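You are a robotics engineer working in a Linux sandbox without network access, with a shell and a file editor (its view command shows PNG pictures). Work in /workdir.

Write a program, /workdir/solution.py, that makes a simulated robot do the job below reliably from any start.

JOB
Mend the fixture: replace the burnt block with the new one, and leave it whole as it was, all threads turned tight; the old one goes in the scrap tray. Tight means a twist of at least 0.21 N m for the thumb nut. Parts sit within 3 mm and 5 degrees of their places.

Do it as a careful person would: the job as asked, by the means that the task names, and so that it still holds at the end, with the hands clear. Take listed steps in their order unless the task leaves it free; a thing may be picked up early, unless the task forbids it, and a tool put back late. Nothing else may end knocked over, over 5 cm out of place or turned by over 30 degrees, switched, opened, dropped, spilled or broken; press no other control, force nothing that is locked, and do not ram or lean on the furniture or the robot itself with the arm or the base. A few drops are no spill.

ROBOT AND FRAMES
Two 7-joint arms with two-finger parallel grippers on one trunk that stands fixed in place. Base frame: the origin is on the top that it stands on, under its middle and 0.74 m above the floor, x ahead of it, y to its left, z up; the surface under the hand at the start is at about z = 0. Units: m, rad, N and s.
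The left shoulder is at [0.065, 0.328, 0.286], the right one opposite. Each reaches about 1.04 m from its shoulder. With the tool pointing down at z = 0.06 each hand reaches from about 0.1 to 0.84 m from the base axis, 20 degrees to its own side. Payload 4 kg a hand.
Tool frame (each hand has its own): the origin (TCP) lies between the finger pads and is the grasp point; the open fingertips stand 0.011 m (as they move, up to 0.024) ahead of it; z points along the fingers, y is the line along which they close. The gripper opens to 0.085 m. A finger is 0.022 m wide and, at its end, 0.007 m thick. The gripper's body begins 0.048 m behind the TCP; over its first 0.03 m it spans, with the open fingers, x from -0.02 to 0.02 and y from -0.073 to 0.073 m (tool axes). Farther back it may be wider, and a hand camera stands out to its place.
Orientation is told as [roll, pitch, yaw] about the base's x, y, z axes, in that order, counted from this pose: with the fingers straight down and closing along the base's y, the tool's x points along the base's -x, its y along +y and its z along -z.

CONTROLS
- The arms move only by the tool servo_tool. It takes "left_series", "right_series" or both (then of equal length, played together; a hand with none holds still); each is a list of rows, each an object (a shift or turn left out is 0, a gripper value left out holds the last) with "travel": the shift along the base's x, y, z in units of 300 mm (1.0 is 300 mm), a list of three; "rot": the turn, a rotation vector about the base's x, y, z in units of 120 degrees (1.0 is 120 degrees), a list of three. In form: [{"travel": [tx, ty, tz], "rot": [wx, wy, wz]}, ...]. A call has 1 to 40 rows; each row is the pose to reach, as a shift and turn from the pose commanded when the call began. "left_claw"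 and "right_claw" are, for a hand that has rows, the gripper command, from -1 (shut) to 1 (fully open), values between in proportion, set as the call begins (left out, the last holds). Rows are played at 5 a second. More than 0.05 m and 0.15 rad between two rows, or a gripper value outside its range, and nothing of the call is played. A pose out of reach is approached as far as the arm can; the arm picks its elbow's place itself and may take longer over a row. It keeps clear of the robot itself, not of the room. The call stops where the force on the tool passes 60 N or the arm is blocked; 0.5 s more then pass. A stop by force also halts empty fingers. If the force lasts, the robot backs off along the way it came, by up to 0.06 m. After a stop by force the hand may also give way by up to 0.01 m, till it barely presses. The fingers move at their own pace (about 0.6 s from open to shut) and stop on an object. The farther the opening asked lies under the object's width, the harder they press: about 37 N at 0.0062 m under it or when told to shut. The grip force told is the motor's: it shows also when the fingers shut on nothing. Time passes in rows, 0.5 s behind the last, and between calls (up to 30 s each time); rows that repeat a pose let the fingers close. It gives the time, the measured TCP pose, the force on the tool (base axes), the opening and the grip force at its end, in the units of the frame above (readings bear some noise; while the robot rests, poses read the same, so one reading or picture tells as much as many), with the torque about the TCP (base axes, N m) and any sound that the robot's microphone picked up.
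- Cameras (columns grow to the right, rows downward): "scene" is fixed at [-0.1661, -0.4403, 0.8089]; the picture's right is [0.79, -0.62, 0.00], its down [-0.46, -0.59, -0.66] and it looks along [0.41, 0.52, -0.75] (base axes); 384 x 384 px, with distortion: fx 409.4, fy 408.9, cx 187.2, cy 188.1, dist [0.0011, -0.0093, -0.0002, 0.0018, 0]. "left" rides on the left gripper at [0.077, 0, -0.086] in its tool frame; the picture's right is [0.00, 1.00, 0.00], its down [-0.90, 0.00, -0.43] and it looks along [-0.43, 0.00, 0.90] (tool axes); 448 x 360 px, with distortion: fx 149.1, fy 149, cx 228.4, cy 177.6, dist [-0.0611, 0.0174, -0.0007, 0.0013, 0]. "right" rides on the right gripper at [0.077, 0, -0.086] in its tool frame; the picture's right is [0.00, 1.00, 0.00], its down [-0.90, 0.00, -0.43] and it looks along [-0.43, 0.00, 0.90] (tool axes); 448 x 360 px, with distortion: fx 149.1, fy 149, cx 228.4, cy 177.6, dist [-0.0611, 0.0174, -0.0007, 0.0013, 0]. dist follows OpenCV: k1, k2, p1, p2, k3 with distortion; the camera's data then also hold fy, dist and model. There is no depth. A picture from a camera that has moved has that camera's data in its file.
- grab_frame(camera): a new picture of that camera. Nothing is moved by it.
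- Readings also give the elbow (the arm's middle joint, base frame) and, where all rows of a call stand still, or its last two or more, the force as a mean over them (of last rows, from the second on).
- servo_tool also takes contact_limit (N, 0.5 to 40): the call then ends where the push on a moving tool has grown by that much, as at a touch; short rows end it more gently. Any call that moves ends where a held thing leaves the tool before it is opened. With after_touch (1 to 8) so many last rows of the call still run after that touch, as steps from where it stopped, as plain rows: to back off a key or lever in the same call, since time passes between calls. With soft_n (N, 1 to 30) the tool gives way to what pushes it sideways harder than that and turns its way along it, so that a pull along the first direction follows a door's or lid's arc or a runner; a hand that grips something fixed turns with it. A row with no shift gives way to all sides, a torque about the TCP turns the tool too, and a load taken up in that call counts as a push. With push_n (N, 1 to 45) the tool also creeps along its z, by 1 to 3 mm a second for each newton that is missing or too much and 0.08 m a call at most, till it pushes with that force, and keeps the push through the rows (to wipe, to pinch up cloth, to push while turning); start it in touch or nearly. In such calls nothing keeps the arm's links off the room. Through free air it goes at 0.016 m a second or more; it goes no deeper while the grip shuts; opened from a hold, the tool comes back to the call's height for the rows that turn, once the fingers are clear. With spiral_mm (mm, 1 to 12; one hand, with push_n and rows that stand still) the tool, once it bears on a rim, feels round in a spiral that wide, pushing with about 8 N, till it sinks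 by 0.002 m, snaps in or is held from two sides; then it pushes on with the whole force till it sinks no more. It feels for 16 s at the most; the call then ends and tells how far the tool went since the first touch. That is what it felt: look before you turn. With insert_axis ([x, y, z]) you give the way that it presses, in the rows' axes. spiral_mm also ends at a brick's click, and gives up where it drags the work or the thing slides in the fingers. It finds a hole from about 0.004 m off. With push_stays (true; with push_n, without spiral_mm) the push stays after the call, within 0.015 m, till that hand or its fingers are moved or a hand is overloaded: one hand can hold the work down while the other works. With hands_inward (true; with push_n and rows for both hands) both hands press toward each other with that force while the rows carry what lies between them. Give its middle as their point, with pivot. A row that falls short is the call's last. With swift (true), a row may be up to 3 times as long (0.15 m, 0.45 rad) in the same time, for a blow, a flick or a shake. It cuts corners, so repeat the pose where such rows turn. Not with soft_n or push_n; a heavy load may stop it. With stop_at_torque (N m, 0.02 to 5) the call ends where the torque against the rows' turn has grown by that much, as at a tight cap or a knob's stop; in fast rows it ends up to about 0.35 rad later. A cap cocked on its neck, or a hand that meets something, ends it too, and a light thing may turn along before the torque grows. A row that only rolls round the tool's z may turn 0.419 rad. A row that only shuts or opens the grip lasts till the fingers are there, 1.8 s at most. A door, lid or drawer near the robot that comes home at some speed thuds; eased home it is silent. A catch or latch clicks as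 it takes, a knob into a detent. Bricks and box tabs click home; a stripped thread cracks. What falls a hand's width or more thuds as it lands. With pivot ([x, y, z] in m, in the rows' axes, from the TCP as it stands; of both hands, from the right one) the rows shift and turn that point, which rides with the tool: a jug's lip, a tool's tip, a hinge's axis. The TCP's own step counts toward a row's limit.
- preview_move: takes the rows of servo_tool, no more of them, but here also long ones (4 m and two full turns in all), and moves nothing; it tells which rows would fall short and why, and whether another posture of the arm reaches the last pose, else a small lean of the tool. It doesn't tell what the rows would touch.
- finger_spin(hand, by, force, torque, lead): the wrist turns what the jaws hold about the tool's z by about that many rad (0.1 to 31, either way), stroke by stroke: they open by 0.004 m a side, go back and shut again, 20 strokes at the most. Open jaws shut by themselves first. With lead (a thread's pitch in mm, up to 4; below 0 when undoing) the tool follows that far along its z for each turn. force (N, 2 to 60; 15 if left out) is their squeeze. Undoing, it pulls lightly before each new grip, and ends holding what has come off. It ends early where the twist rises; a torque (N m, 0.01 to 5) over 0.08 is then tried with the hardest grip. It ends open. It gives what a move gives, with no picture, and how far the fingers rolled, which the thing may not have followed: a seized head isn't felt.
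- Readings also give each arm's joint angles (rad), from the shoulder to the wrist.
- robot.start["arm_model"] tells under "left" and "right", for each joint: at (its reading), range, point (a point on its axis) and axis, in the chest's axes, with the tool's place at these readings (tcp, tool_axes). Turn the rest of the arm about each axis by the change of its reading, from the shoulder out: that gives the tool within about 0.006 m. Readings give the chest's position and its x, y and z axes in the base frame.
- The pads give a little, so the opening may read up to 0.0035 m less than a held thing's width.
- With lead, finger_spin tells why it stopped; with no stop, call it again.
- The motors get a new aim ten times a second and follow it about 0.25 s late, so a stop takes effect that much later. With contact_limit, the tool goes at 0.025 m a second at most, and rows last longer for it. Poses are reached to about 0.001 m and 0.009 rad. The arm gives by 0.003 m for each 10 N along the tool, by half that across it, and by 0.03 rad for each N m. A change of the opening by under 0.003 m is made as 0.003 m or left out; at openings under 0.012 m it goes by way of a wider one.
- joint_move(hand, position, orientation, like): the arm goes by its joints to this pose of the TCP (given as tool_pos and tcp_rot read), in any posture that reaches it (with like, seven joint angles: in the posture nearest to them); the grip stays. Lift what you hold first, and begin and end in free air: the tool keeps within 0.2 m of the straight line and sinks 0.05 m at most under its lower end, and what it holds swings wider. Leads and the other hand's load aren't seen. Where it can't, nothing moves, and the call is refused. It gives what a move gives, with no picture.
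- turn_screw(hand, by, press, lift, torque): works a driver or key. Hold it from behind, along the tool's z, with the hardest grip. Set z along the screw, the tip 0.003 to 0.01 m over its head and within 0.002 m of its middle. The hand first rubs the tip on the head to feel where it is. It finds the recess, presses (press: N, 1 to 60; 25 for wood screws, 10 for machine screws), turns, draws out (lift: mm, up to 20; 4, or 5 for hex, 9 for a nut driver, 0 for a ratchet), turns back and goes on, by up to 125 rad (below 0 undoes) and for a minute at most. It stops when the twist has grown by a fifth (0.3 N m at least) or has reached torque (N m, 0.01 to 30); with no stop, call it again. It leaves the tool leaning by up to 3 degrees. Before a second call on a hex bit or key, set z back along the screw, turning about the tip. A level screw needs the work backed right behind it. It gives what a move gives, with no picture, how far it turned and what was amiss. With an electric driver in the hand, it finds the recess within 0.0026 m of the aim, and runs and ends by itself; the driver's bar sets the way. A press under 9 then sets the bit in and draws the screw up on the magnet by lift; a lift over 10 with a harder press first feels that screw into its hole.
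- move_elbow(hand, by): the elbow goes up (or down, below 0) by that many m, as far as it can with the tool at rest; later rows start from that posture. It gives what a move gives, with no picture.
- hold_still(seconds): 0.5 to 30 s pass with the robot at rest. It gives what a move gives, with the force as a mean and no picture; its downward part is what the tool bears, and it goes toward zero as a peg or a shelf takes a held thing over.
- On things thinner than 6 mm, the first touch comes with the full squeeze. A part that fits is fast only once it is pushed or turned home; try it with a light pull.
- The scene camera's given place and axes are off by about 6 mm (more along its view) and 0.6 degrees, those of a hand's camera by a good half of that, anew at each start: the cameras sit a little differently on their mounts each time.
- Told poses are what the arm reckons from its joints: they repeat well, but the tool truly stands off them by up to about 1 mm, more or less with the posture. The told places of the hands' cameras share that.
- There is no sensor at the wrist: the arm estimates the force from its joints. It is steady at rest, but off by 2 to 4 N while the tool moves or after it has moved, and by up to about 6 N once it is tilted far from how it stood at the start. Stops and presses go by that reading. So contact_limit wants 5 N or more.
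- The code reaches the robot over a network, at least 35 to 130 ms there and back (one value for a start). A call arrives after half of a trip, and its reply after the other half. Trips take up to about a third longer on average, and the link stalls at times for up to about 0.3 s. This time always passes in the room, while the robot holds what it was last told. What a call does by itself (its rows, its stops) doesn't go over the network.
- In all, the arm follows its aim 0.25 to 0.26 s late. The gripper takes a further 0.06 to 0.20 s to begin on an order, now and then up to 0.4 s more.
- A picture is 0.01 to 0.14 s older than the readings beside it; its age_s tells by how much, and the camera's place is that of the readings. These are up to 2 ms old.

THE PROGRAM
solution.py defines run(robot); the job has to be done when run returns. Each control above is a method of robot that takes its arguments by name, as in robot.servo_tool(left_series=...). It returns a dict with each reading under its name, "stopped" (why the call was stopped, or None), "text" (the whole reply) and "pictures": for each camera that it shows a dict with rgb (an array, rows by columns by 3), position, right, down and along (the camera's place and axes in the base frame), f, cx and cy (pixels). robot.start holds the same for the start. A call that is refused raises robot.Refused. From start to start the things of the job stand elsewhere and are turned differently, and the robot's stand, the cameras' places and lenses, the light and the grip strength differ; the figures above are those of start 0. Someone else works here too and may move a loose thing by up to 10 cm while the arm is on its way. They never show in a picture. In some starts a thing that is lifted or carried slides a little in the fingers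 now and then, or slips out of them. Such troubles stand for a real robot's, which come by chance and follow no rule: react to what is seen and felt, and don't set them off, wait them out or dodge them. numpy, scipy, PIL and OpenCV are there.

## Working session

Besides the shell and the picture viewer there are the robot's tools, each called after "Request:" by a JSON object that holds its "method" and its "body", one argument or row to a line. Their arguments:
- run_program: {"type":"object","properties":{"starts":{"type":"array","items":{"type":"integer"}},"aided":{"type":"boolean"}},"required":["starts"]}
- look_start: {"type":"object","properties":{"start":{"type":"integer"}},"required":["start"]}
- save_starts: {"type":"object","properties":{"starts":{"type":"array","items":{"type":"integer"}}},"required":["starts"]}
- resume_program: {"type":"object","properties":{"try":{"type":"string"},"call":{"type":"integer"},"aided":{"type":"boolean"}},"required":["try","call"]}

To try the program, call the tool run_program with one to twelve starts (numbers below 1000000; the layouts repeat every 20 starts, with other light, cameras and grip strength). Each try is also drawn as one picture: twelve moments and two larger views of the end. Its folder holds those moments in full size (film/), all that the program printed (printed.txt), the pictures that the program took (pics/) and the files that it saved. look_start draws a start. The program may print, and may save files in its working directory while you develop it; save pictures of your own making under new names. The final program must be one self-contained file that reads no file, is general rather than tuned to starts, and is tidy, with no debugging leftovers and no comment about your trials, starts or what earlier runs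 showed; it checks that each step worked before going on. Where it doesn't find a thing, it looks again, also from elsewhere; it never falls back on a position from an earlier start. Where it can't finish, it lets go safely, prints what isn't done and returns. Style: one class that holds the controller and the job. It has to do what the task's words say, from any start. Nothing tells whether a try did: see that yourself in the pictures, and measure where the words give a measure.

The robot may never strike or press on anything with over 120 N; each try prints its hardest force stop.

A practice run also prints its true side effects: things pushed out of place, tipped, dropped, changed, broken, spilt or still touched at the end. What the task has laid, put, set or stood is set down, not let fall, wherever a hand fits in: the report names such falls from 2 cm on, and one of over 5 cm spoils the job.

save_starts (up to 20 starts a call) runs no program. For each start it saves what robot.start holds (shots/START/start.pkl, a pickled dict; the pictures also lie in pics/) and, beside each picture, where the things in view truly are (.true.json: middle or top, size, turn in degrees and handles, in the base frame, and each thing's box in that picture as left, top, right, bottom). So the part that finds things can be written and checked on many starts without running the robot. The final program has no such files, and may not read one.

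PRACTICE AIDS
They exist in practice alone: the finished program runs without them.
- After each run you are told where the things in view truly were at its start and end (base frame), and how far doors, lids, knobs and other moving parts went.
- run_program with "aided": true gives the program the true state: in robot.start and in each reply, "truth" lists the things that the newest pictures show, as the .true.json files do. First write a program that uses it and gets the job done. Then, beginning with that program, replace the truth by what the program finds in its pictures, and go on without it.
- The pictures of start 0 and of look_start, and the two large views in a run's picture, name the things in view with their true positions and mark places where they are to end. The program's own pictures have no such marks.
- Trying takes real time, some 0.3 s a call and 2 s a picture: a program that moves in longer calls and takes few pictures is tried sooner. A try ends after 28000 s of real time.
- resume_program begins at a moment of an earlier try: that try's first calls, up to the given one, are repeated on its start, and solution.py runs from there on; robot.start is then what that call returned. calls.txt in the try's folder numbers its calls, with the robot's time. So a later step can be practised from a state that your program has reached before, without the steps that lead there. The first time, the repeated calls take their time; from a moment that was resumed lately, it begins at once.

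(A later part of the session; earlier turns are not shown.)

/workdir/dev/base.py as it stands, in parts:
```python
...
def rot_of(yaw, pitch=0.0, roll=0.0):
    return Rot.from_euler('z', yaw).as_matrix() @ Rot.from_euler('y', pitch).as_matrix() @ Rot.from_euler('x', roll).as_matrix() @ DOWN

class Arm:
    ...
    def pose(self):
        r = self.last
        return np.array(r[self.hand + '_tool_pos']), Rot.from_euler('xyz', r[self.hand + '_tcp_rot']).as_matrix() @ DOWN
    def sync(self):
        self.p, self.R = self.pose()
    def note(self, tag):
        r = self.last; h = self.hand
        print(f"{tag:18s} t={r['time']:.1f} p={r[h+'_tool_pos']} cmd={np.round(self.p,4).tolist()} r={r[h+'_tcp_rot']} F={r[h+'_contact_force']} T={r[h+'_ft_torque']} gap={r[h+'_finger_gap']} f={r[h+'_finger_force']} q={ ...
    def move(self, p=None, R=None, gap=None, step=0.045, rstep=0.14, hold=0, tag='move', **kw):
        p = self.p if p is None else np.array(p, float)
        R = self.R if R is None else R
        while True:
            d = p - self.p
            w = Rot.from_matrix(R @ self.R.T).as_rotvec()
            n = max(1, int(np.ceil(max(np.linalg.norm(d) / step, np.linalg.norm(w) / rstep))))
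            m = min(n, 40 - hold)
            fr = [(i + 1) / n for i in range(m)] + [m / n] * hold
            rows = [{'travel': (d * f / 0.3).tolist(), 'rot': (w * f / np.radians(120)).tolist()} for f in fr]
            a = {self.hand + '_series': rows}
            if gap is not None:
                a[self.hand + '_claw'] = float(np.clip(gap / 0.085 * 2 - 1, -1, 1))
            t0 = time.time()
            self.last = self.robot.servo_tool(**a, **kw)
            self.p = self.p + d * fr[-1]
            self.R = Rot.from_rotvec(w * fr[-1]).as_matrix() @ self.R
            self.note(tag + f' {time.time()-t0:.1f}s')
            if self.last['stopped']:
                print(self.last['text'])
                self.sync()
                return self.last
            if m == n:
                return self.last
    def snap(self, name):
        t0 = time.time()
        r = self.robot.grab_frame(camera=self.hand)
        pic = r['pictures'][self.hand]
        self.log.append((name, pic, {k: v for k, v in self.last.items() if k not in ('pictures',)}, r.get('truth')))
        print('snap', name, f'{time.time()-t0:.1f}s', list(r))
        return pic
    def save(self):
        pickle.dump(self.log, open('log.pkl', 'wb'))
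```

View /workdir/runs/002_start0/film.png

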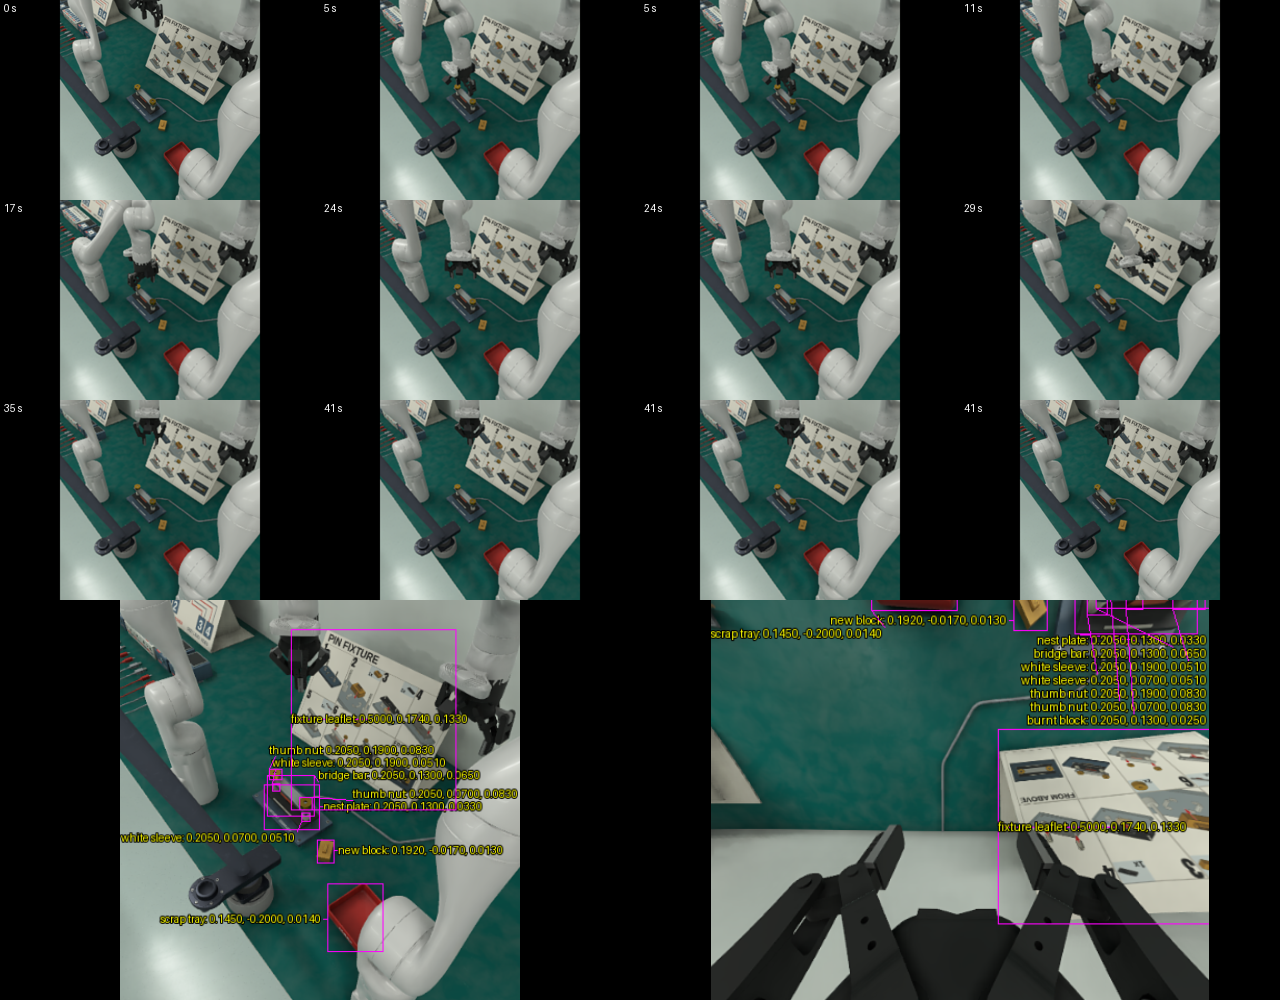

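```bash
cd /workdir; cat > dev/mont.py <<'EOF'
import sys, pickle, cv2, numpy as np
def mont(log, idx, out, cols=2, sc=2.0, crop=None):
    ims=[]
    for i in idx:
        im=log[i][1]['rgb']
        if crop: im=im[crop[1]:crop[3],crop[0]:crop[2]]
        im=cv2.resize(np.ascontiguousarray(im),None,fx=sc,fy=sc,interpolation=cv2.INTER_CUBIC)
        cv2.putText(im,f'{i} {log[i][0]}',(5,18),0,0.6,(255,255,0),2)
        ims.append(im)
    H=max(i.shape[0] for i in ims); W=max(i.shape[1] for i in ims)
    ims=[np.pad(i,((0,H-i.shape[0]),(0,W-i.shape[1]),(0,0))) for i in ims]
    while len(ims)%cols: ims.append(np.zeros_like(ims[0]))
    M=np.vstack([np.hstack(ims[r:r+cols]) for r in range(0,len(ims),cols)])
    cv2.imwrite(out,M[...,::-1])
if __name__=='__main__':
    log=pickle.load(open(sys.argv[1]+'/log.pkl','rb'))
    idx=eval(sys.argv[2]); cols=int(sys.argv[3]) if len(sys.argv)>3 else 2; sc=float(sys.argv[4]) if len(sys.argv)>4 else 2
    crop=eval(sys.argv[5]) if len(sys.argv)>5 else None
    mont(log,[i for i in idx if i<len(log)],sys.argv[6] if len(sys.argv)>6 else '/tmp/m.png',cols,sc,crop)
EOF
python3 dev/mont.py runs/002_start0 "[1,2,3,4,5,6]" 2 2 None /tmp/m.png;  python3 dev/mont.py runs/002_start0 "[7,8,9,10]" 2 2 None /tmp/m2.png
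```

```text
(no output)
```

View /tmp/m.png

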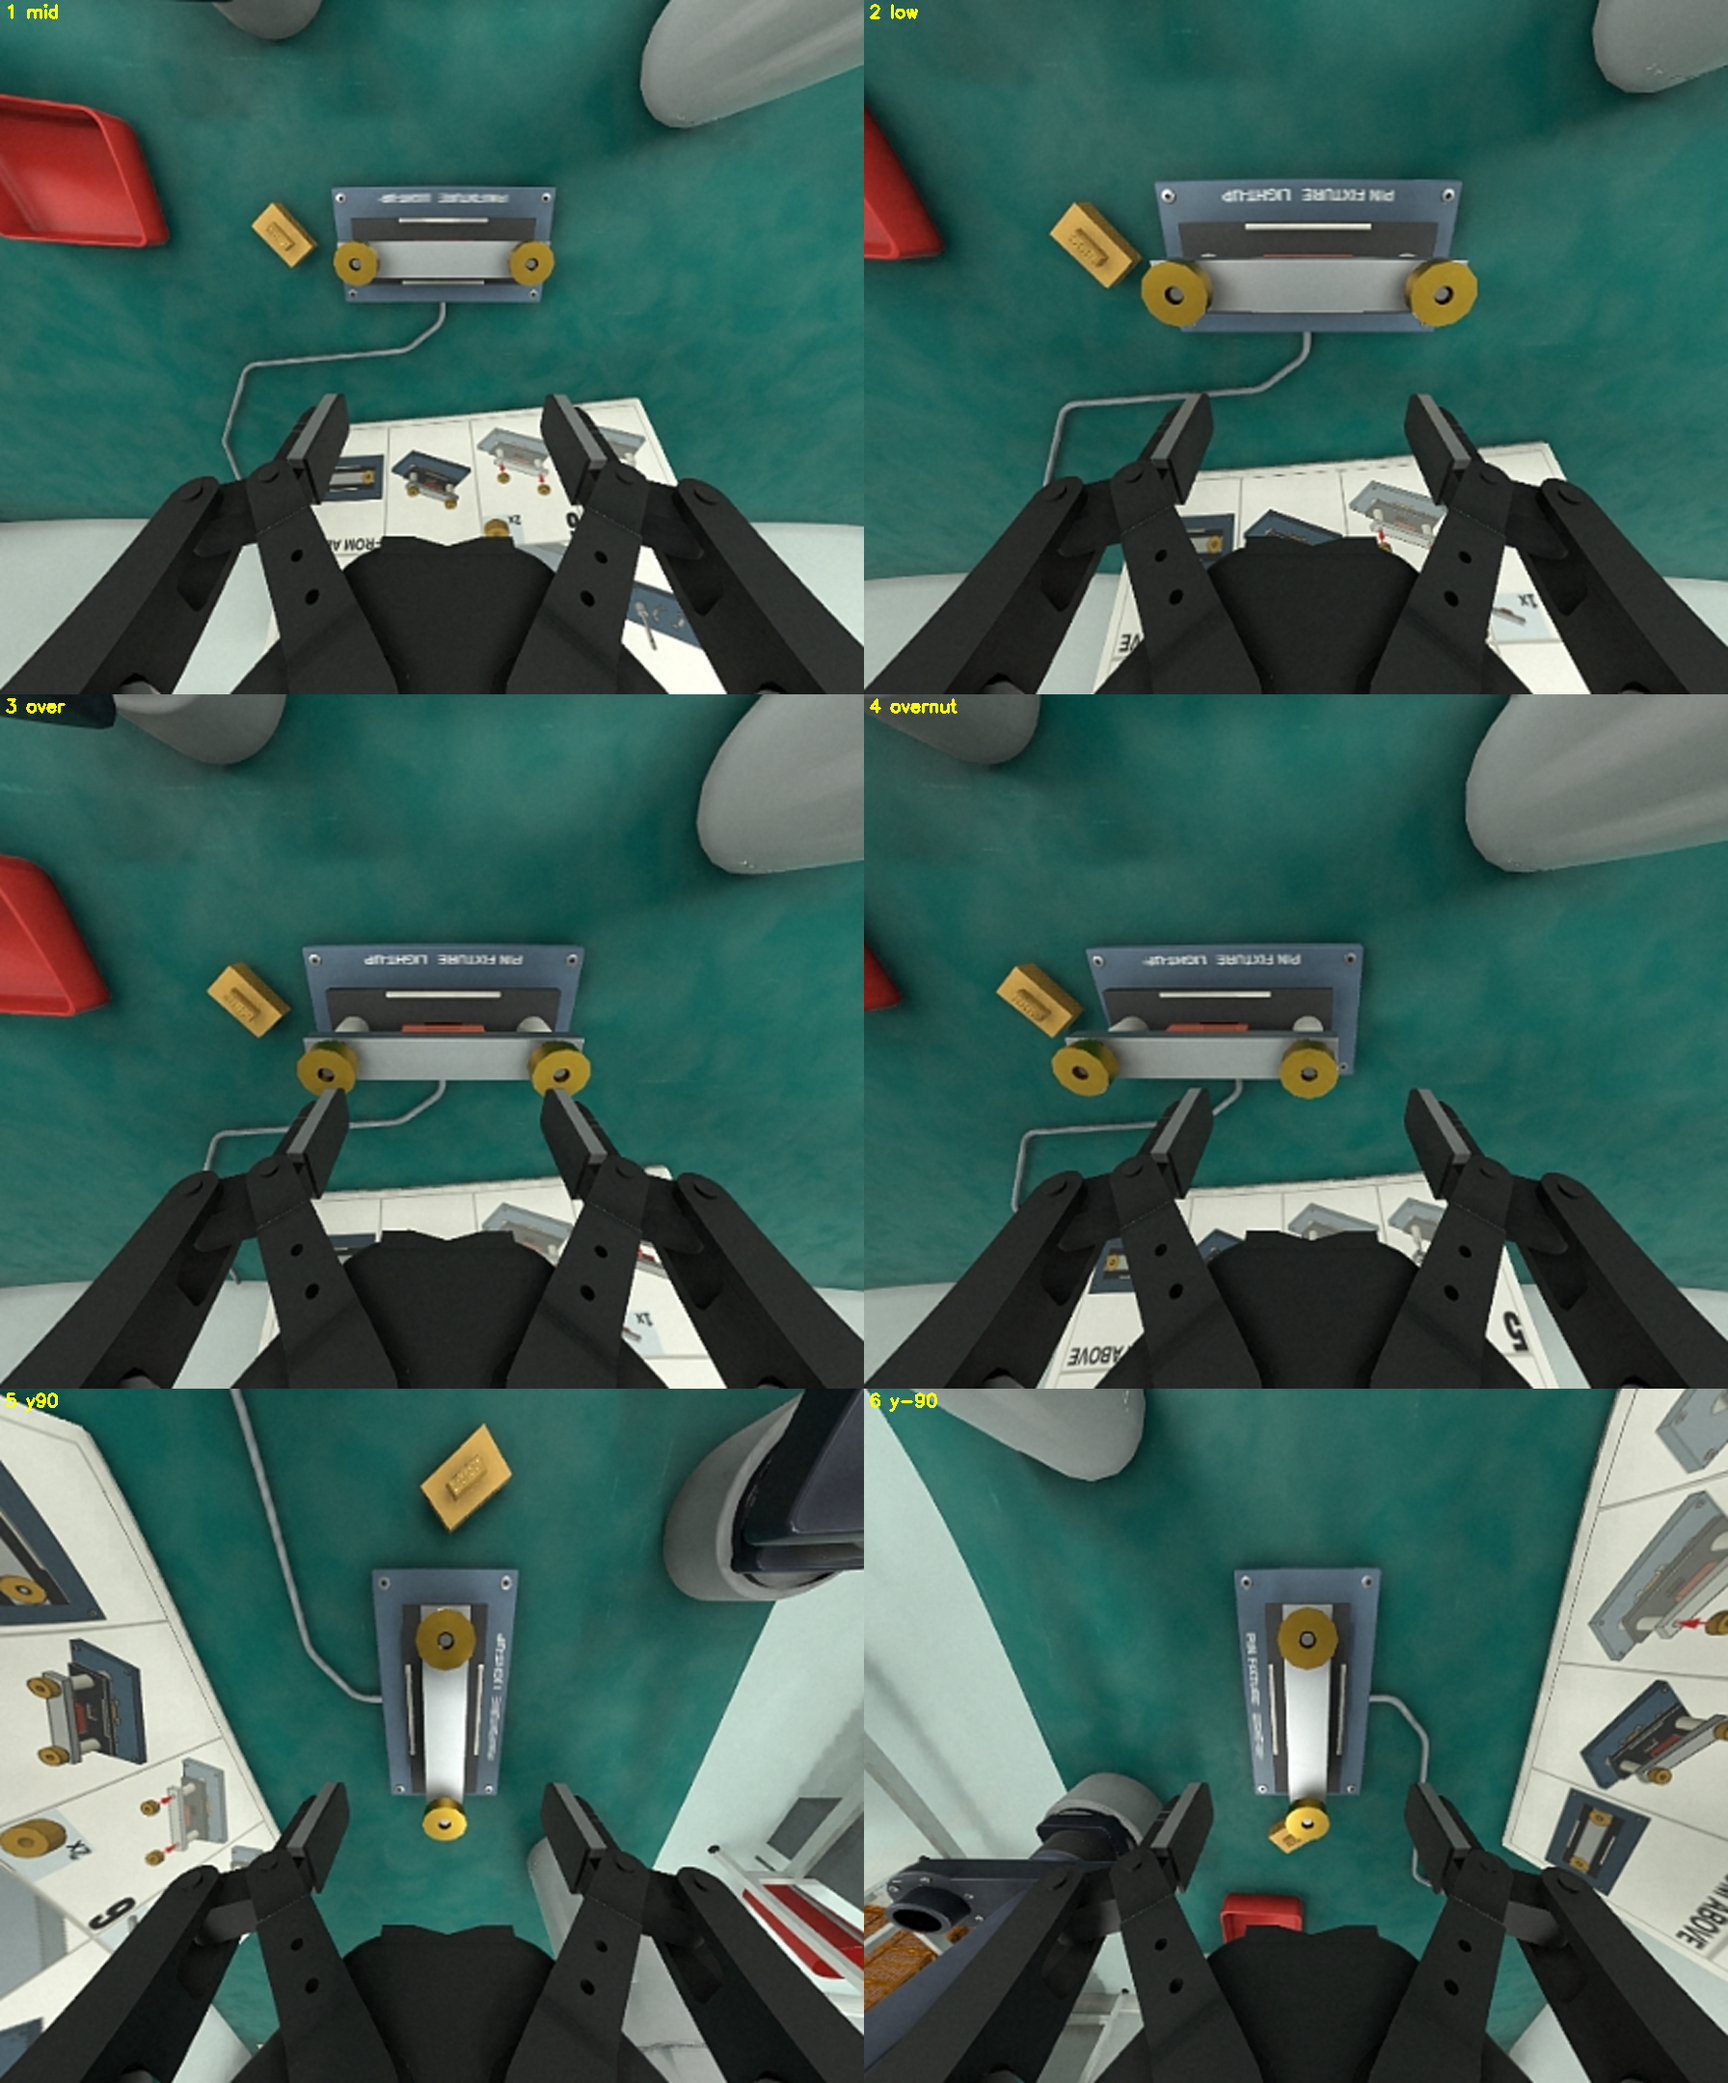

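View /tmp/m2.png

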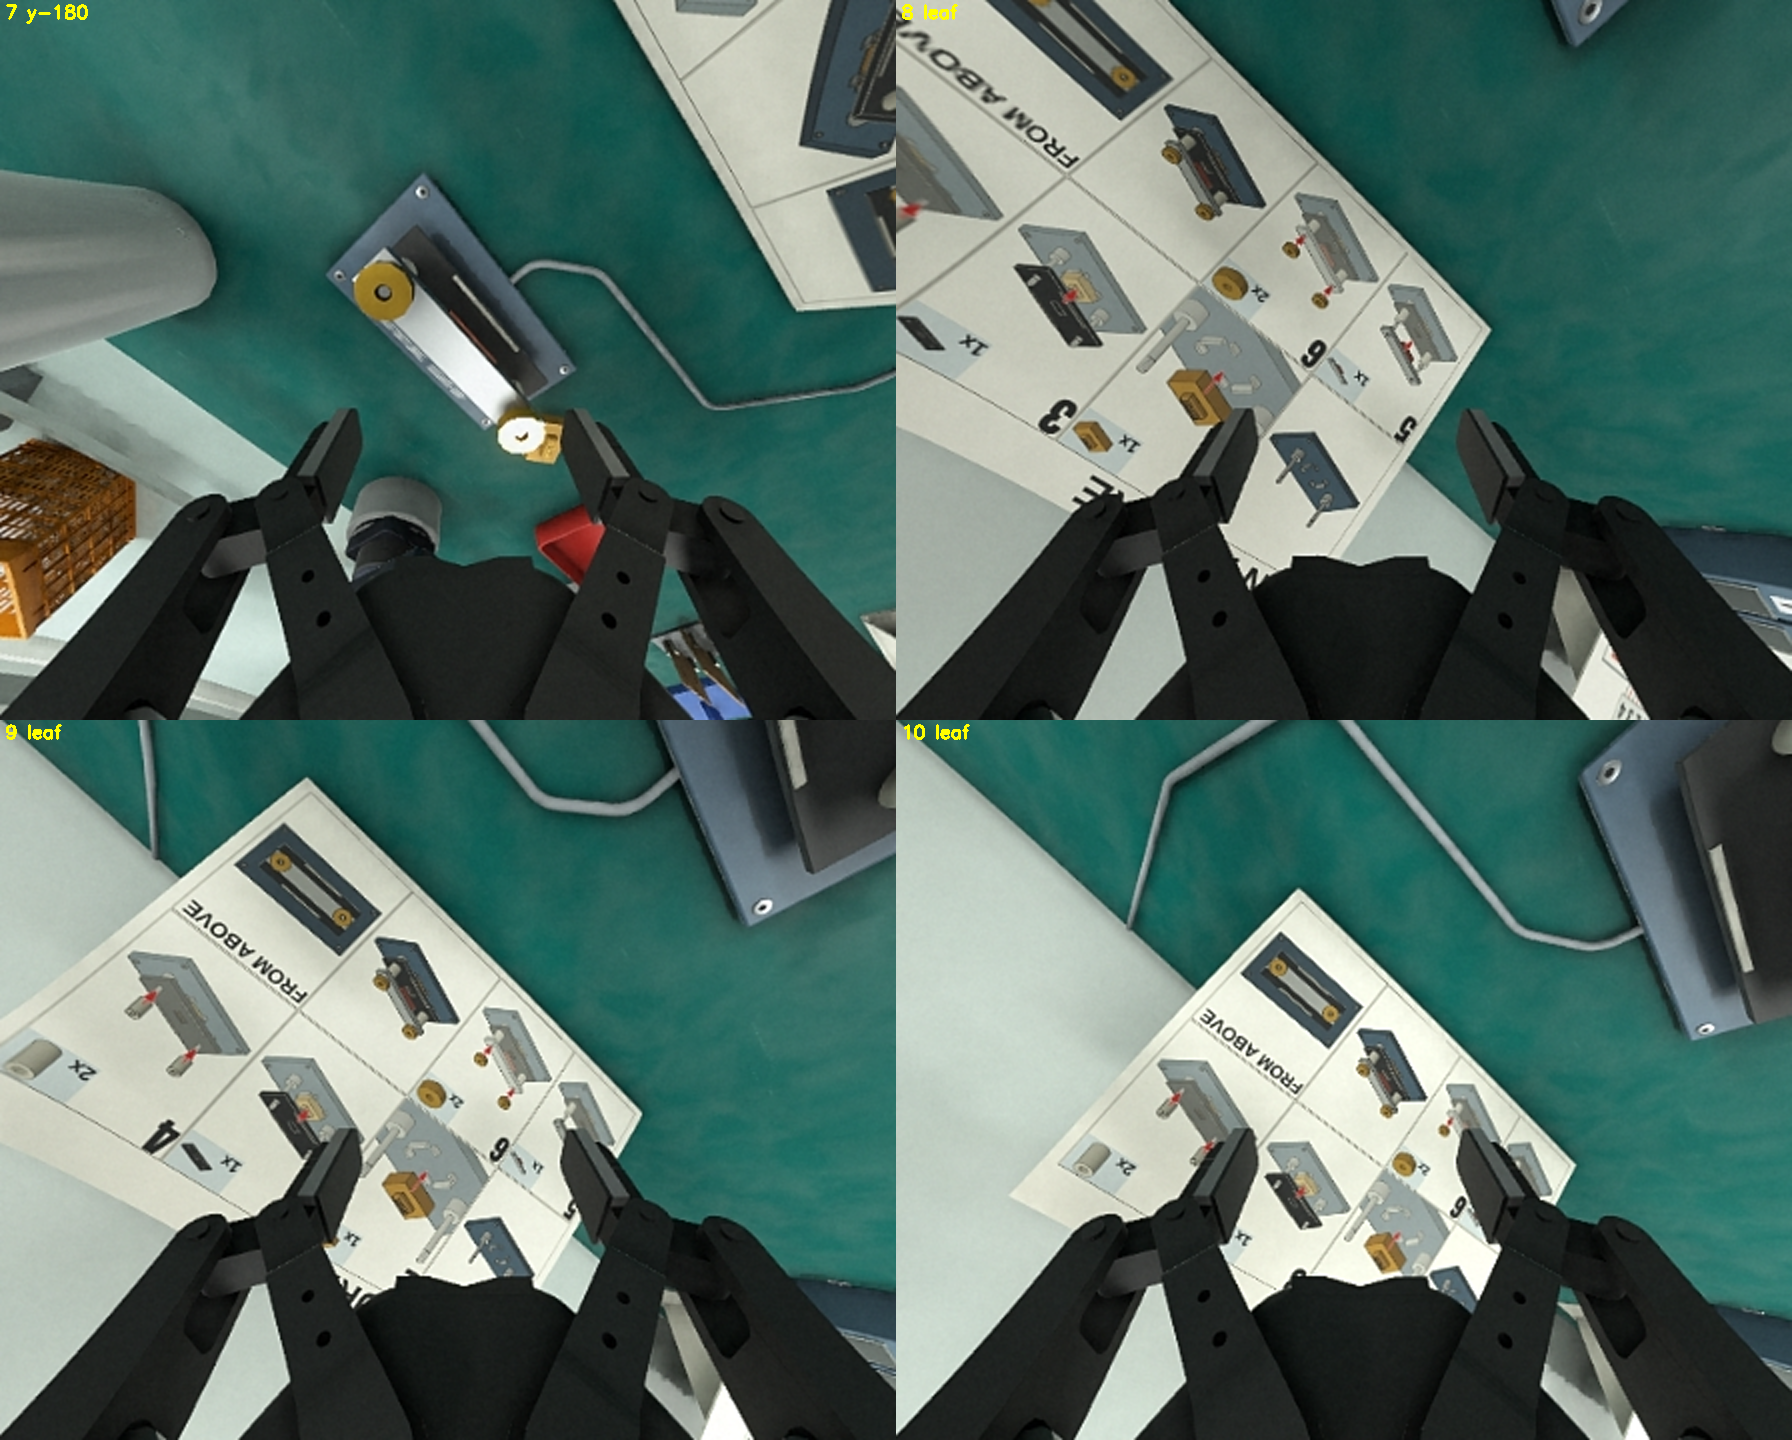

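```bash
cd /workdir && python3 - <<'EOF'
import pickle, numpy as np
from scipy.spatial.transform import Rotation as Rot
DOWN = np.diag([-1.0, 1.0, -1.0])
for s in range(0,20,2):
    d=pickle.load(open(f'shots/{s}/start.pkl','rb'))
    for h in ('left','right'):
        m=d['arm_model'][h]; R=np.array(m['tool_axes']).T; p=np.array(d[h+'_tool_pos']); c=d['pictures'][h]
        print(s,h,np.round(R.T@(c['position']-p),4),np.round(R.T@c['along'],4),np.round(R.T@c['right'],4),c['f'],c['cx'],c['cy'],c['dist'])
EOF
cat >> dev/base.py <<'EOF'
    def spin(self, **kw):
        t0 = time.time()
        self.last = self.robot.finger_spin(hand=self.hand, **kw)
        self.note(f'spin {time.time()-t0:.1f}s')
        print('   ', kw, [l for l in self.last['text'].split('\n') if not l.startswith(('left_', 'right_', 'chest', 'time'))], [k for k in self.last if not k.startswith(('left_', 'right_', 'chest', 'time'))])
        self.sync()
    def truth(self, name=''):
        self.snap(name)
        for t in self.log[-1][3]:
            if 'centre' in t and 'leaf' not in t['name'] and 'tray' not in t['name']: print('      ', t['name'], t['centre'], t['yaw'], t['tilt'])
EOF
cat dev/base.py > solution.py; cat >> solution.py <<'EOF'

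def run(robot):
    A = Arm(robot, 'left')
    A.move([0.205, 0.19, 0.3])
    A.move([0.205, 0.19, 0.13], gap=0.045)
    A.move([0.205, 0.19, 0.1015])
    A.truth('atnut')
    for i in range(6):
        A.spin(by=-3.14, lead=-2.0, torque=0.6, force=30)
        A.truth('spun')
    A.save()
EOF
```

```text
0 left [ 0.0768 -0.0004 -0.0862] [-4.297e-01 -2.000e-04  9.029e-01] [1.e-04 1.e+00 2.e-04] 149.1 228.4 177.6 [-0.0611  0.0174 -0.0007  0.0013  0.    ]
0 right [ 0.0777 -0.0001 -0.0853] [-4.299e-01 -1.000e-04  9.029e-01] [-0.e+00  1.e+00  1.e-04] 149.1 228.4 177.6 [-0.0611  0.0174 -0.0007  0.0013  0.    ]
2 left [ 0.0773  0.0004 -0.0862] [-4.302e-01  5.000e-04  9.027e-01] [ 0.0013  1.     -0.    ] 149.1 228.4 177.6 [-0.0611  0.0174 -0.0007  0.0013  0.    ]
2 right [ 0.0764  0.0006 -0.0856] [-4.304e-01  5.000e-04  9.026e-01] [0.0013 1.     0.    ] 149.1 228.4 177.6 [-0.0611  0.0174 -0.0007  0.0013  0.    ]
4 left [ 0.0772  0.0003 -0.0864] [-0.4308 -0.0028  0.9025] [-0.0025  1.      0.0019] 149.1 228.4 177.6 [-0.0611  0.0174 -0.0007  0.0013  0.    ]
4 right [ 0.0764  0.0009 -0.0855] [-0.431  -0.0024  0.9024] [-0.0019  1.      0.0019] 149.1 228.4 177.6 [-0.0611  0.0174 -0.0007  0.0013  0.    ]
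6 left [ 0.0771 -0.     -0.0865] [-0.4302 -0.0013  0.9028] [-2.0e-04  1.0e+00  1.4e-03] 149.1 228.4 177.6 [-0.0611  0.0174 -0.0007  0.0013  0.    ]
6 right [ 0.0777  0.0005 -0.0859] [-0.4304 -0.0014  0.9026] [-5.0e-04  1.0e+00  1.3e-03] 149.1 228.4 177.6 [-0.0611  0.0174 -0.0007  0.0013  0.    ]
8 left [ 0.0765 -0.0009 -0.0863] [-4.297e-01  3.000e-04  9.030e-01] [ 2.e-04  1.e+00 -3.e-04] 149.1 228.4 177.6 [-0.0611  0.0174 -0.0007  0.0013  0.    ]
8 right [ 0.0774 -0.0008 -0.0855] [-4.295e-01  6.000e-04  9.031e-01] [ 0.e+00  1.e+00 -5.e-04] 149.1 228.4 177.6 [-0.0611  0.0174 -0.0007  0.0013  0.    ]
10 left [ 0.0763 -0.     -0.0866] [-4.294e-01  3.000e-04  9.031e-01] [ 2.e-04  1.e+00 -2.e-04] 149.1 228.4 177.6 [-0.0611  0.0174 -0.0007  0.0013  0.    ]
10 right [ 0.0761 -0.0006 -0.0855] [-4.294e-01  6.000e-04  9.031e-01] [ 2.e-04  1.e+00 -6.e-04] 149.1 228.4 177.6 [-0.0611  0.0174 -0.0007  0.0013  0.    ]
12 left [ 0.0768  0.0006 -0.0866] [-4.316e-01 -5.000e-04  9.021e-01] [-1.6e-03  1.0e+00 -2.0e-04] 149.1 228.4 177.6 [-0.0611  0.0174 -0.0007  0.0013  0.    ]
12 right [ 0.076   0.0002 -0.0852] [-4.317e-01 -3.000e-04  9.020e-01] [-1.8e-03  1.0e+00 -4.0e-04] 149.1 228.4 177.6 [-0.0611  0.0174 -0.0007  0.0013  0.    ]
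14 left [ 0.0762  0.0002 -0.0867] [-4.309e-01 -5.000e-04  9.024e-01] [2.e-04 1.e+00 7.e-04] 149.1 228.4 177.6 [-0.0611  0.0174 -0.0007  0.0013  0.    ]
14 right [ 0.0761 -0.001  -0.0855] [-4.304e-01 -9.000e-04  9.027e-01] [0.    1.    0.001] 149.1 228.4 177.6 [-0.0611  0.0174 -0.0007  0.0013  0.    ]
16 left [ 0.0769 -0.0003 -0.0865] [-4.305e-01  7.000e-04  9.026e-01] [ 0.0017  1.     -0.    ] 149.1 228.4 177.6 [-0.0611  0.0174 -0.0007  0.0013  0.    ]
16 right [ 0.0778 -0.0005 -0.086 ] [-4.306e-01  5.000e-04  9.026e-01] [1.5e-03 1.0e+00 2.0e-04] 149.1 228.4 177.6 [-0.0611  0.0174 -0.0007  0.0013  0.    ]
18 left [ 0.0768 -0.0004 -0.0864] [-0.4309  0.001   0.9024] [-6.0e-04  1.0e+00 -1.4e-03] 149.1 228.4 177.6 [-0.0611  0.0174 -0.0007  0.0013  0.    ]
18 right [ 0.0774 -0.0006 -0.0855] [-0.4309  0.0016  0.9024] [-4.0e-04  1.0e+00 -1.9e-03] 149.1 228.4 177.6 [-0.0611  0.0174 -0.0007  0.0013  0.    ]
```

Request:
{"method": "run_program", "body": {
  "starts": [0],
  "aided": true
}}

```text
start 0: the program ran to its end; ended at 19 s after 16 calls; force stops 0; side effects: none; picture: runs/003_start0/film.png
truly, at the start (base frame, m): new block middle [0.192, -0.017, 0.013], turned 38.0 degrees; nest plate middle [0.205, 0.13, 0.033], turned -90.0 degrees; bridge bar middle [0.205, 0.13, 0.065], turned -90.0 degrees; white sleeve middle [0.205, 0.19, 0.051], turned -90.0 degrees; white sleeve middle [0.205, 0.07, 0.051], turned -90.0 degrees; thumb nut middle [0.205, 0.19, 0.083], turned -90.0 degrees; thumb nut middle [0.205, 0.07, 0.083], turned -90.0 degrees; burnt block middle [0.205, 0.13, 0.025], turned -90.0 degrees; scrap tray top [0.145, -0.2, 0.004], turned -93.0 degrees; fixture leaflet middle [0.5, 0.174, 0.133], turned -84.0 degrees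; scrap tray middle [0.145, -0.2, 0.014], turned -93.0 degrees
truly, at the end (base frame, m): new block middle [0.192, -0.017, 0.013], turned 38.0 degrees; nest plate middle [0.205, 0.13, 0.033], turned -90.0 degrees; bridge bar middle [0.205, 0.13, 0.065], turned -90.0 degrees; white sleeve middle [0.205, 0.19, 0.051], turned -90.0 degrees; white sleeve middle [0.205, 0.07, 0.051], turned -90.0 degrees; thumb nut middle [0.205, 0.19, 0.083], turned -90.0 degrees; thumb nut middle [0.205, 0.07, 0.083], turned -90.0 degrees; burnt block middle [0.205, 0.13, 0.025], turned -90.0 degrees; fixture leaflet middle [0.5, 0.174, 0.133], turned -84.0 degrees; scrap tray middle [0.145, -0.2, 0.014], turned -93.0 degrees
by': -3.14, 'lead': -2.0, 'torque': 0.6, 'force': 30} ['fingers rolled: 0.0', 'strokes: 0', 'stopped: the jaws are shut, and hold nothing'] ['stopped', 'text', 'fingers rolled', 'strokes', 'truth', 'pictures']
snap spun 1.0s ['stopped', 'text', 'taken', 'truth', 'pictures']
       new block [0.192, -0.017, 0.013] 38.0 0
       nest plate [0.205, 0.13, 0.033] -90.0 0
       bridge bar [0.205, 0.13, 0.065] -90.0 0
       white sleeve [0.205, 0.19, 0.051] -90.0 0
       white sleeve [0.205, 0.07, 0.051] -90.0 0
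       thumb nut [0.205, 0.19, 0.083] -90.0 0
       thumb nut [0.205, 0.07, 0.083] -90.0 0
       burnt block [0.205, 0.13, 0.025] -90.0 0
spin 2.1s          t=16.6 p=[0.206, 0.1891, 0.1216] cmd=[0.206, 0.1891, 0.1216] r=[0.002, 0.002, 0.002] F=[-0.6, -0.6, 1.2] T=[0.08, 0.14, -0.04] gap=0.0 f=29.5 q=[3.047, -0.145, 2.302, 2.532, 0.215, 0.525, 2.213] stop=the jaws are shut, and hold nothing pics=[]
    {'by': -3.14, 'lead': -2.0, 'torque': 0.6, 'force': 30} ['fingers rolled: 0.0', 'strokes: 0', 'stopped: the jaws are shut, and hold nothing'] ['stopped', 'text', 'fingers rolled', 'strokes', 'truth', 'pictures']
snap spun 1.0s ['stopped', 'text', 'taken', 'truth', 'pictures']
       new block [0.192, -0.017, 0.013] 38.0 0
       nest plate [0.205, 0.13, 0.033] -90.0 0
       bridge bar [0.205, 0.13, 0.065] -90.0 0
       white sleeve [0.205, 0.19, 0.051] -90.0 0
       white sleeve [0.205, 0.07, 0.051] -90.0 0
       thumb nut [0.205, 0.19, 0.083] -90.0 0
       thumb nut [0.205, 0.07, 0.083] -90.0 0
       burnt block [0.205, 0.13, 0.025] -90.0 0
spin 2.1s          t=18.8 p=[0.206, 0.1891, 0.1216] cmd=[0.206, 0.1891, 0.1216] r=[0.002, 0.002, 0.002] F=[-0.5, -0.3, 1.0] T=[0.03, 0.15, -0.04] gap=0.0 f=29.5 q=[3.047, -0.145, 2.302, 2.532, 0.215, 0.525, 2.213] stop=the jaws are shut, and hold nothing pics=[]
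    {'by': -3.14, 'lead': -2.0, 'torque': 0.6, 'force': 30} ['fingers rolled: 0.0', 'strokes: 0', 'stopped: the jaws are shut, and hold nothing'] ['stopped', 'text', 'fingers rolled', 'strokes', 'truth', 'pictures']
snap spun 1.3s ['stopped', 'text', 'taken', 'truth', 'pictures']
       new block [0.192, -0.017, 0.013] 38.0 0
       nest plate [0.205, 0.13, 0.033] -90.0 0
       bridge bar [0.205, 0.13, 0.065] -90.0 0
       white sleeve [0.205, 0.19, 0.051] -90.0 0
       white sleeve [0.205, 0.07, 0.051] -90.0 0
       thumb nut [0.205, 0.19, 0.083] -90.0 0
       thumb nut [0.205, 0.07, 0.083] -90.0 0
       burnt block [0.205, 0.13, 0.025] -90.0 0
```

```bash
cd /workdir; grep -v "^       " runs/003_start0/printed.txt | cut -c1-300 | head -20; cat runs/003_start0/calls.txt | head -5
```

```text
move 1.5s          t=1.6 p=[0.2045, 0.1901, 0.2989] cmd=[0.205, 0.19, 0.3] r=[0.003, -0.005, 0.002] F=[0.3, 0.4, -1.0] T=[0.02, 0.19, -0.16] gap=0.0851 f=0.0 q=[1.962, -0.442, 0.75, 2.108, 0.307, 1.377, 1.817] stop=None pics=[]
move 2.1s          t=3.8 p=[0.2051, 0.1901, 0.1301] cmd=[0.205, 0.19, 0.13] r=[0.0, 0.002, 0.002] F=[-3.0, -0.3, 0.2] T=[-0.05, -0.33, -0.1] gap=0.0453 f=0.1 q=[2.698, -0.185, 1.876, 2.525, 0.321, 0.585, 2.054] stop=None pics=[]
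move 1.7s          t=5.5 p=[0.206, 0.1891, 0.1216] cmd=[0.205, 0.19, 0.1015] r=[0.002, 0.002, 0.002] F=[-0.4, -0.4, 1.1] T=[0.06, 0.16, -0.05] gap=0.0453 f=0.2 q=[3.047, -0.145, 2.302, 2.532, 0.215, 0.525, 2.215] stop=None pics=[]
snap atnut 1.5s ['stopped', 'text', 'taken', 'truth', 'pictures']
spin 2.4s          t=8.0 p=[0.206, 0.1891, 0.1216] cmd=[0.205, 0.19, 0.1015] r=[0.002, 0.002, 0.002] F=[-0.4, -0.2, 1.2] T=[0.02, 0.15, -0.06] gap=0.0 f=29.2 q=[3.047, -0.145, 2.302, 2.532, 0.215, 0.525, 2.213] stop=the jaws are shut, and hold nothing pics=[]
    {'by': -3.14, 'lead': -2.0, 'torque': 0.6, 'force': 30} ['fingers rolled: 0.0', 'strokes: 0', 'stopped: the jaws are shut, and hold nothing'] ['stopped', 'text', 'fingers rolled', 'strokes', 'truth', 'pictures']
snap spun 1.0s ['stopped', 'text', 'taken', 'truth', 'pictures']
spin 2.1s          t=10.2 p=[0.206, 0.1891, 0.1216] cmd=[0.206, 0.1891, 0.1216] r=[0.002, 0.002, 0.002] F=[-0.5, -0.5, 1.1] T=[0.07, 0.15, -0.04] gap=0.0 f=29.6 q=[3.047, -0.145, 2.302, 2.532, 0.215, 0.525, 2.213] stop=the jaws are shut, and hold nothing pics=[]
    {'by': -3.14, 'lead': -2.0, 'torque': 0.6, 'force': 30} ['fingers rolled: 0.0', 'strokes: 0', 'stopped: the jaws are shut, and hold nothing'] ['stopped', 'text', 'fingers rolled', 'strokes', 'truth', 'pictures']
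snap spun 1.0s ['stopped', 'text', 'taken', 'truth', 'pictures']
spin 2.2s          t=12.3 p=[0.206, 0.1891, 0.1216] cmd=[0.206, 0.1891, 0.1216] r=[0.002, 0.002, 0.002] F=[-0.5, -0.4, 1.2] T=[0.06, 0.15, -0.04] gap=0.0 f=29.3 q=[3.047, -0.145, 2.302, 2.532, 0.215, 0.525, 2.213] stop=the jaws are shut, and hold nothing pics=[]
    {'by': -3.14, 'lead': -2.0, 'torque': 0.6, 'force': 30} ['fingers rolled: 0.0', 'strokes: 0', 'stopped: the jaws are shut, and hold nothing'] ['stopped', 'text', 'fingers rolled', 'strokes', 'truth', 'pictures']
snap spun 1.5s ['stopped', 'text', 'taken', 'truth', 'pictures']
spin 2.2s          t=14.5 p=[0.206, 0.1891, 0.1216] cmd=[0.206, 0.1891, 0.1216] r=[0.002, 0.002, 0.002] F=[-0.6, -0.6, 1.1] T=[0.08, 0.14, -0.05] gap=0.0 f=30.1 q=[3.047, -0.145, 2.302, 2.532, 0.215, 0.525, 2.213] stop=the jaws are shut, and hold nothing pics=[]
    {'by': -3.14, 'lead': -2.0, 'torque': 0.6, 'force': 30} ['fingers rolled: 0.0', 'strokes: 0', 'stopped: the jaws are shut, and hold nothing'] ['stopped', 'text', 'fingers rolled', 'strokes', 'truth', 'pictures']
snap spun 1.0s ['stopped', 'text', 'taken', 'truth', 'pictures']
spin 2.1s          t=16.6 p=[0.206, 0.1891, 0.1216] cmd=[0.206, 0.1891, 0.1216] r=[0.002, 0.002, 0.002] F=[-0.6, -0.6, 1.2] T=[0.08, 0.14, -0.04] gap=0.0 f=29.5 q=[3.047, -0.145, 2.302, 2.532, 0.215, 0.525, 2.213] stop=the jaws are shut, and hold nothing pics=[]
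    {'by': -3.14, 'lead': -2.0, 'torque': 0.6, 'force': 30} ['fingers rolled: 0.0', 'strokes: 0', 'stopped: the jaws are shut, and hold nothing'] ['stopped', 'text', 'fingers rolled', 'strokes', 'truth', 'pictures']
snap spun 1.0s ['stopped', 'text', 'taken', 'truth', 'pictures']
spin 2.1s          t=18.8 p=[0.206, 0.1891, 0.1216] cmd=[0.206, 0.1891, 0.1216] r=[0.002, 0.002, 0.002] F=[-0.5, -0.3, 1.0] T=[0.03, 0.15, -0.04] gap=0.0 f=29.5 q=[3.047, -0.145, 2.302, 2.532, 0.215, 0.525, 2.213] stop=the jaws are shut, and hold nothing pics=[]
1 1.6 s servo_tool
2 3.8 s servo_tool
3 5.5 s servo_tool
4 5.6 s grab_frame
5 8.0 s finger_spin
```

```bash
cd /workdir && python3 - <<'EOF'
s=open('dev/base.py').read()
s=s.replace("""            if self.last['stopped']:
                print(self.last['text'])
""","""            extra = [l for l in self.last['text'].split('\\n') if not l.startswith(('left_', 'right_', 'chest', 'time')) and 'allow a turn' not in l]
            if extra: print('    ', extra)
            if self.last['stopped'] or np.linalg.norm(self.pose()[0] - self.p) > 0.004:
                print('   SHORT/STOP')
""")
s=s.replace("""        print('snap', name, f'{time.time()-t0:.1f}s', list(r))\n""","")
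s=s.replace("def truth(self, name=''):","def truth(self, name='', only=''):").replace("if 'centre' in t and","if only in t['name'] and 'centre' in t and")
open('dev/base.py','w').write(s)
EOF
cat dev/base.py > solution.py; cat >> solution.py <<'EOF'

def run(robot):
    L = Arm(robot, 'left')
    L.move([0.3, 0.6, 0.4])
    A = Arm(robot, 'right')
    A.move([0.3, -0.05, 0.33])
    A.move([0.205, 0.19, 0.3], rot_of(np.pi/2))
    A.move([0.205, 0.19, 0.13], gap=0.045)
    A.move([0.205, 0.19, 0.1015])
    A.truth('atnut', 'nut')
    for i in range(6):
        A.spin(by=-3.14, lead=-2.0, torque=0.6, force=30)
        A.truth('spun', 'nut')
    A.save()
EOF
```

```text
(no output)
```

Request:
{"method": "run_program", "body": {
  "starts": [0],
  "aided": true
}}

```text
start 0: the program ran to its end; ended at 139 s after 18 calls; force stops 0; side effects: none; picture: runs/004_start0/film.png
truly, at the start (base frame, m): new block middle [0.192, -0.017, 0.013], turned 38.0 degrees; nest plate middle [0.205, 0.13, 0.033], turned -90.0 degrees; bridge bar middle [0.205, 0.13, 0.065], turned -90.0 degrees; white sleeve middle [0.205, 0.19, 0.051], turned -90.0 degrees; white sleeve middle [0.205, 0.07, 0.051], turned -90.0 degrees; thumb nut middle [0.205, 0.19, 0.083], turned -90.0 degrees; thumb nut middle [0.205, 0.07, 0.083], turned -90.0 degrees; burnt block middle [0.205, 0.13, 0.025], turned -90.0 degrees; scrap tray top [0.145, -0.2, 0.004], turned -93.0 degrees; fixture leaflet middle [0.5, 0.174, 0.133], turned -84.0 degrees; scrap tray middle [0.145, -0.2, 0.014], turned -93.0 degrees
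truly, at the end (base frame, m): new block middle [0.192, -0.017, 0.013], turned 38.0 degrees; nest plate middle [0.205, 0.13, 0.033], turned -90.0 degrees; bridge bar middle [0.205, 0.13, 0.065], turned -90.0 degrees; white sleeve middle [0.205, 0.19, 0.051], turned -90.0 degrees; white sleeve middle [0.205, 0.07, 0.051], turned -90.0 degrees; thumb nut middle [0.205, 0.19, 0.087], turned -91.0 degrees; thumb nut middle [0.205, 0.07, 0.083], turned -90.0 degrees; scrap tray top [0.145, -0.2, 0.004], turned -93.0 degrees; fixture leaflet middle [0.5, 0.174, 0.133], turned -84.0 degrees; scrap tray middle [0.145, -0.2, 0.014], turned -93.0 degrees
.07, 0.083] -90.0 0
spin 31.0s         t=54.0 p=[0.2051, 0.1897, 0.103] cmd=[0.2053, 0.1898, 0.1022] r=[0.003, 0.0, 1.572] F=[0.4, -1.8, -0.3] T=[0.27, -0.03, -0.03] gap=0.0449 f=0.1 q=[0.817, 0.963, -0.955, 1.428, 0.812, 1.173, 2.829] stop=None pics=[]
    {'by': -3.14, 'lead': -2.0, 'torque': 0.6, 'force': 30} ['fingers rolled: -3.142', 'strokes: 2'] ['stopped', 'text', 'fingers rolled', 'strokes', 'truth', 'pictures']
       thumb nut [0.205, 0.19, 0.085] -90.0 0
       thumb nut [0.205, 0.07, 0.083] -90.0 0
spin 31.3s         t=75.4 p=[0.2051, 0.1893, 0.1032] cmd=[0.2051, 0.1897, 0.103] r=[0.002, 0.004, 1.572] F=[-0.1, -0.6, -0.8] T=[0.33, -0.09, 0.05] gap=0.0449 f=0.0 q=[0.812, 0.972, -0.972, 1.426, 0.826, 1.185, 2.82] stop=None pics=[]
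    {'by': -3.14, 'lead': -2.0, 'torque': 0.6, 'force': 30} ['fingers rolled: -3.142', 'strokes: 2'] ['stopped', 'text', 'fingers rolled', 'strokes', 'truth', 'pictures']
       thumb nut [0.205, 0.19, 0.085] 90.0 0
       thumb nut [0.205, 0.07, 0.083] -90.0 0
spin 31.9s         t=96.7 p=[0.205, 0.1902, 0.1038] cmd=[0.2051, 0.1893, 0.1032] r=[0.002, 0.0, 1.568] F=[-0.1, -1.3, 0.8] T=[0.22, -0.03, 0.0] gap=0.0449 f=0.0 q=[0.806, 0.976, -0.984, 1.424, 0.836, 1.19, 2.81] stop=None pics=[]
    {'by': -3.14, 'lead': -2.0, 'torque': 0.6, 'force': 30} ['fingers rolled: -3.142', 'strokes: 2'] ['stopped', 'text', 'fingers rolled', 'strokes', 'truth', 'pictures']
       thumb nut [0.205, 0.19, 0.086] -91.0 0
       thumb nut [0.205, 0.07, 0.083] -90.0 0
spin 25.6s         t=117.9 p=[0.2052, 0.1898, 0.1045] cmd=[0.205, 0.1902, 0.1038] r=[0.0, 0.001, 1.568] F=[0.3, -1.8, 0.5] T=[0.33, 0.02, 0.07] gap=0.0449 f=0.1 q=[0.806, 0.977, -0.991, 1.424, 0.843, 1.196, 2.805] stop=None pics=[]
    {'by': -3.14, 'lead': -2.0, 'torque': 0.6, 'force': 30} ['fingers rolled: -3.142', 'strokes: 2'] ['stopped', 'text', 'fingers rolled', 'strokes', 'truth', 'pictures']
       thumb nut [0.205, 0.19, 0.087] 89.0 0
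       thumb nut [0.205, 0.07, 0.083] -90.0 0
spin 23.4s         t=139.1 p=[0.2053, 0.1899, 0.1055] cmd=[0.2052, 0.1898, 0.1045] r=[0.0, -0.002, 1.569] F=[0.7, -2.1, -0.5] T=[0.34, 0.05, -0.08] gap=0.0449 f=0.1 q=[0.803, 0.979, -0.998, 1.426, 0.848, 1.197, 2.803] stop=None pics=[]
    {'by': -3.14, 'lead': -2.0, 'torque': 0.6, 'force': 30} ['fingers rolled: -3.142', 'strokes: 2'] ['stopped', 'text', 'fingers rolled', 'strokes', 'truth', 'pictures']
       thumb nut [0.205, 0.19, 0.087] -91.0 0
       thumb nut [0.205, 0.07, 0.083] -90.0 0
```

```bash
cd /workdir && cat >> dev/base.py <<'EOF'
    def roll(self, ang, dz=0.0, gap=None, pre=0, hold=0, rstep=0.41, tag='roll', **kw):
        n = max(1, int(np.ceil(abs(ang) / rstep)))
        fr = [0] * pre + [(i + 1) / n for i in range(n)] + [1] * hold
        ax = -self.R[:, 2]
        rows = [{'travel': [0, 0, dz * f / 0.3], 'rot': (ax * ang * f / np.radians(120)).tolist()} for f in fr]
        a = {self.hand + '_series': rows}
        if gap is not None:
            a[self.hand + '_claw'] = float(np.clip(gap / 0.085 * 2 - 1, -1, 1))
        t0 = time.time()
        self.last = self.robot.servo_tool(**a, **kw)
        self.p = self.p + [0, 0, dz]
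        self.R = Rot.from_rotvec(ax * ang).as_matrix() @ self.R
        self.note(tag + f' {time.time()-t0:.1f}s')
        extra = [l for l in self.last['text'].split('\n') if not l.startswith(('left_', 'right_', 'chest', 'time')) and 'allow a turn' not in l]
        if extra: print('    ', extra)
        if self.last['stopped']: self.sync()
EOF
cat dev/base.py > solution.py; cat >> solution.py <<'EOF'

def run(robot):
    robot.start = robot.hold_still(seconds=0.5)
    A = Arm(robot, 'right')
    z = 0.1015 + 3 * 0.00125
    A.move([0.205, 0.19, z], rot_of(np.pi/2))
    S = 1.5 * np.pi
    for i in range(9):
        A.roll(-S, gap=0.042, pre=1, tag='back')
        A.roll(0, gap=0.026, tag='grip')
        A.roll(S, dz=0.00125 * 0.75, tag='undo')
        p = A.p.copy()
        A.move(p + [0, 0, 0.002], hold=2, tag='pull')
        A.truth('spun', 'nut')
        if A.pose()[0][2] - p[2] > 0.0015:
            print('off?')
            A.move(p + [0, 0, 0.005], hold=2, tag='pull')
            if A.pose()[0][2] - p[2] > 0.004:
                break
        A.move(p, tag='relax')
    A.save()
EOF
```

```text
(no output)
```

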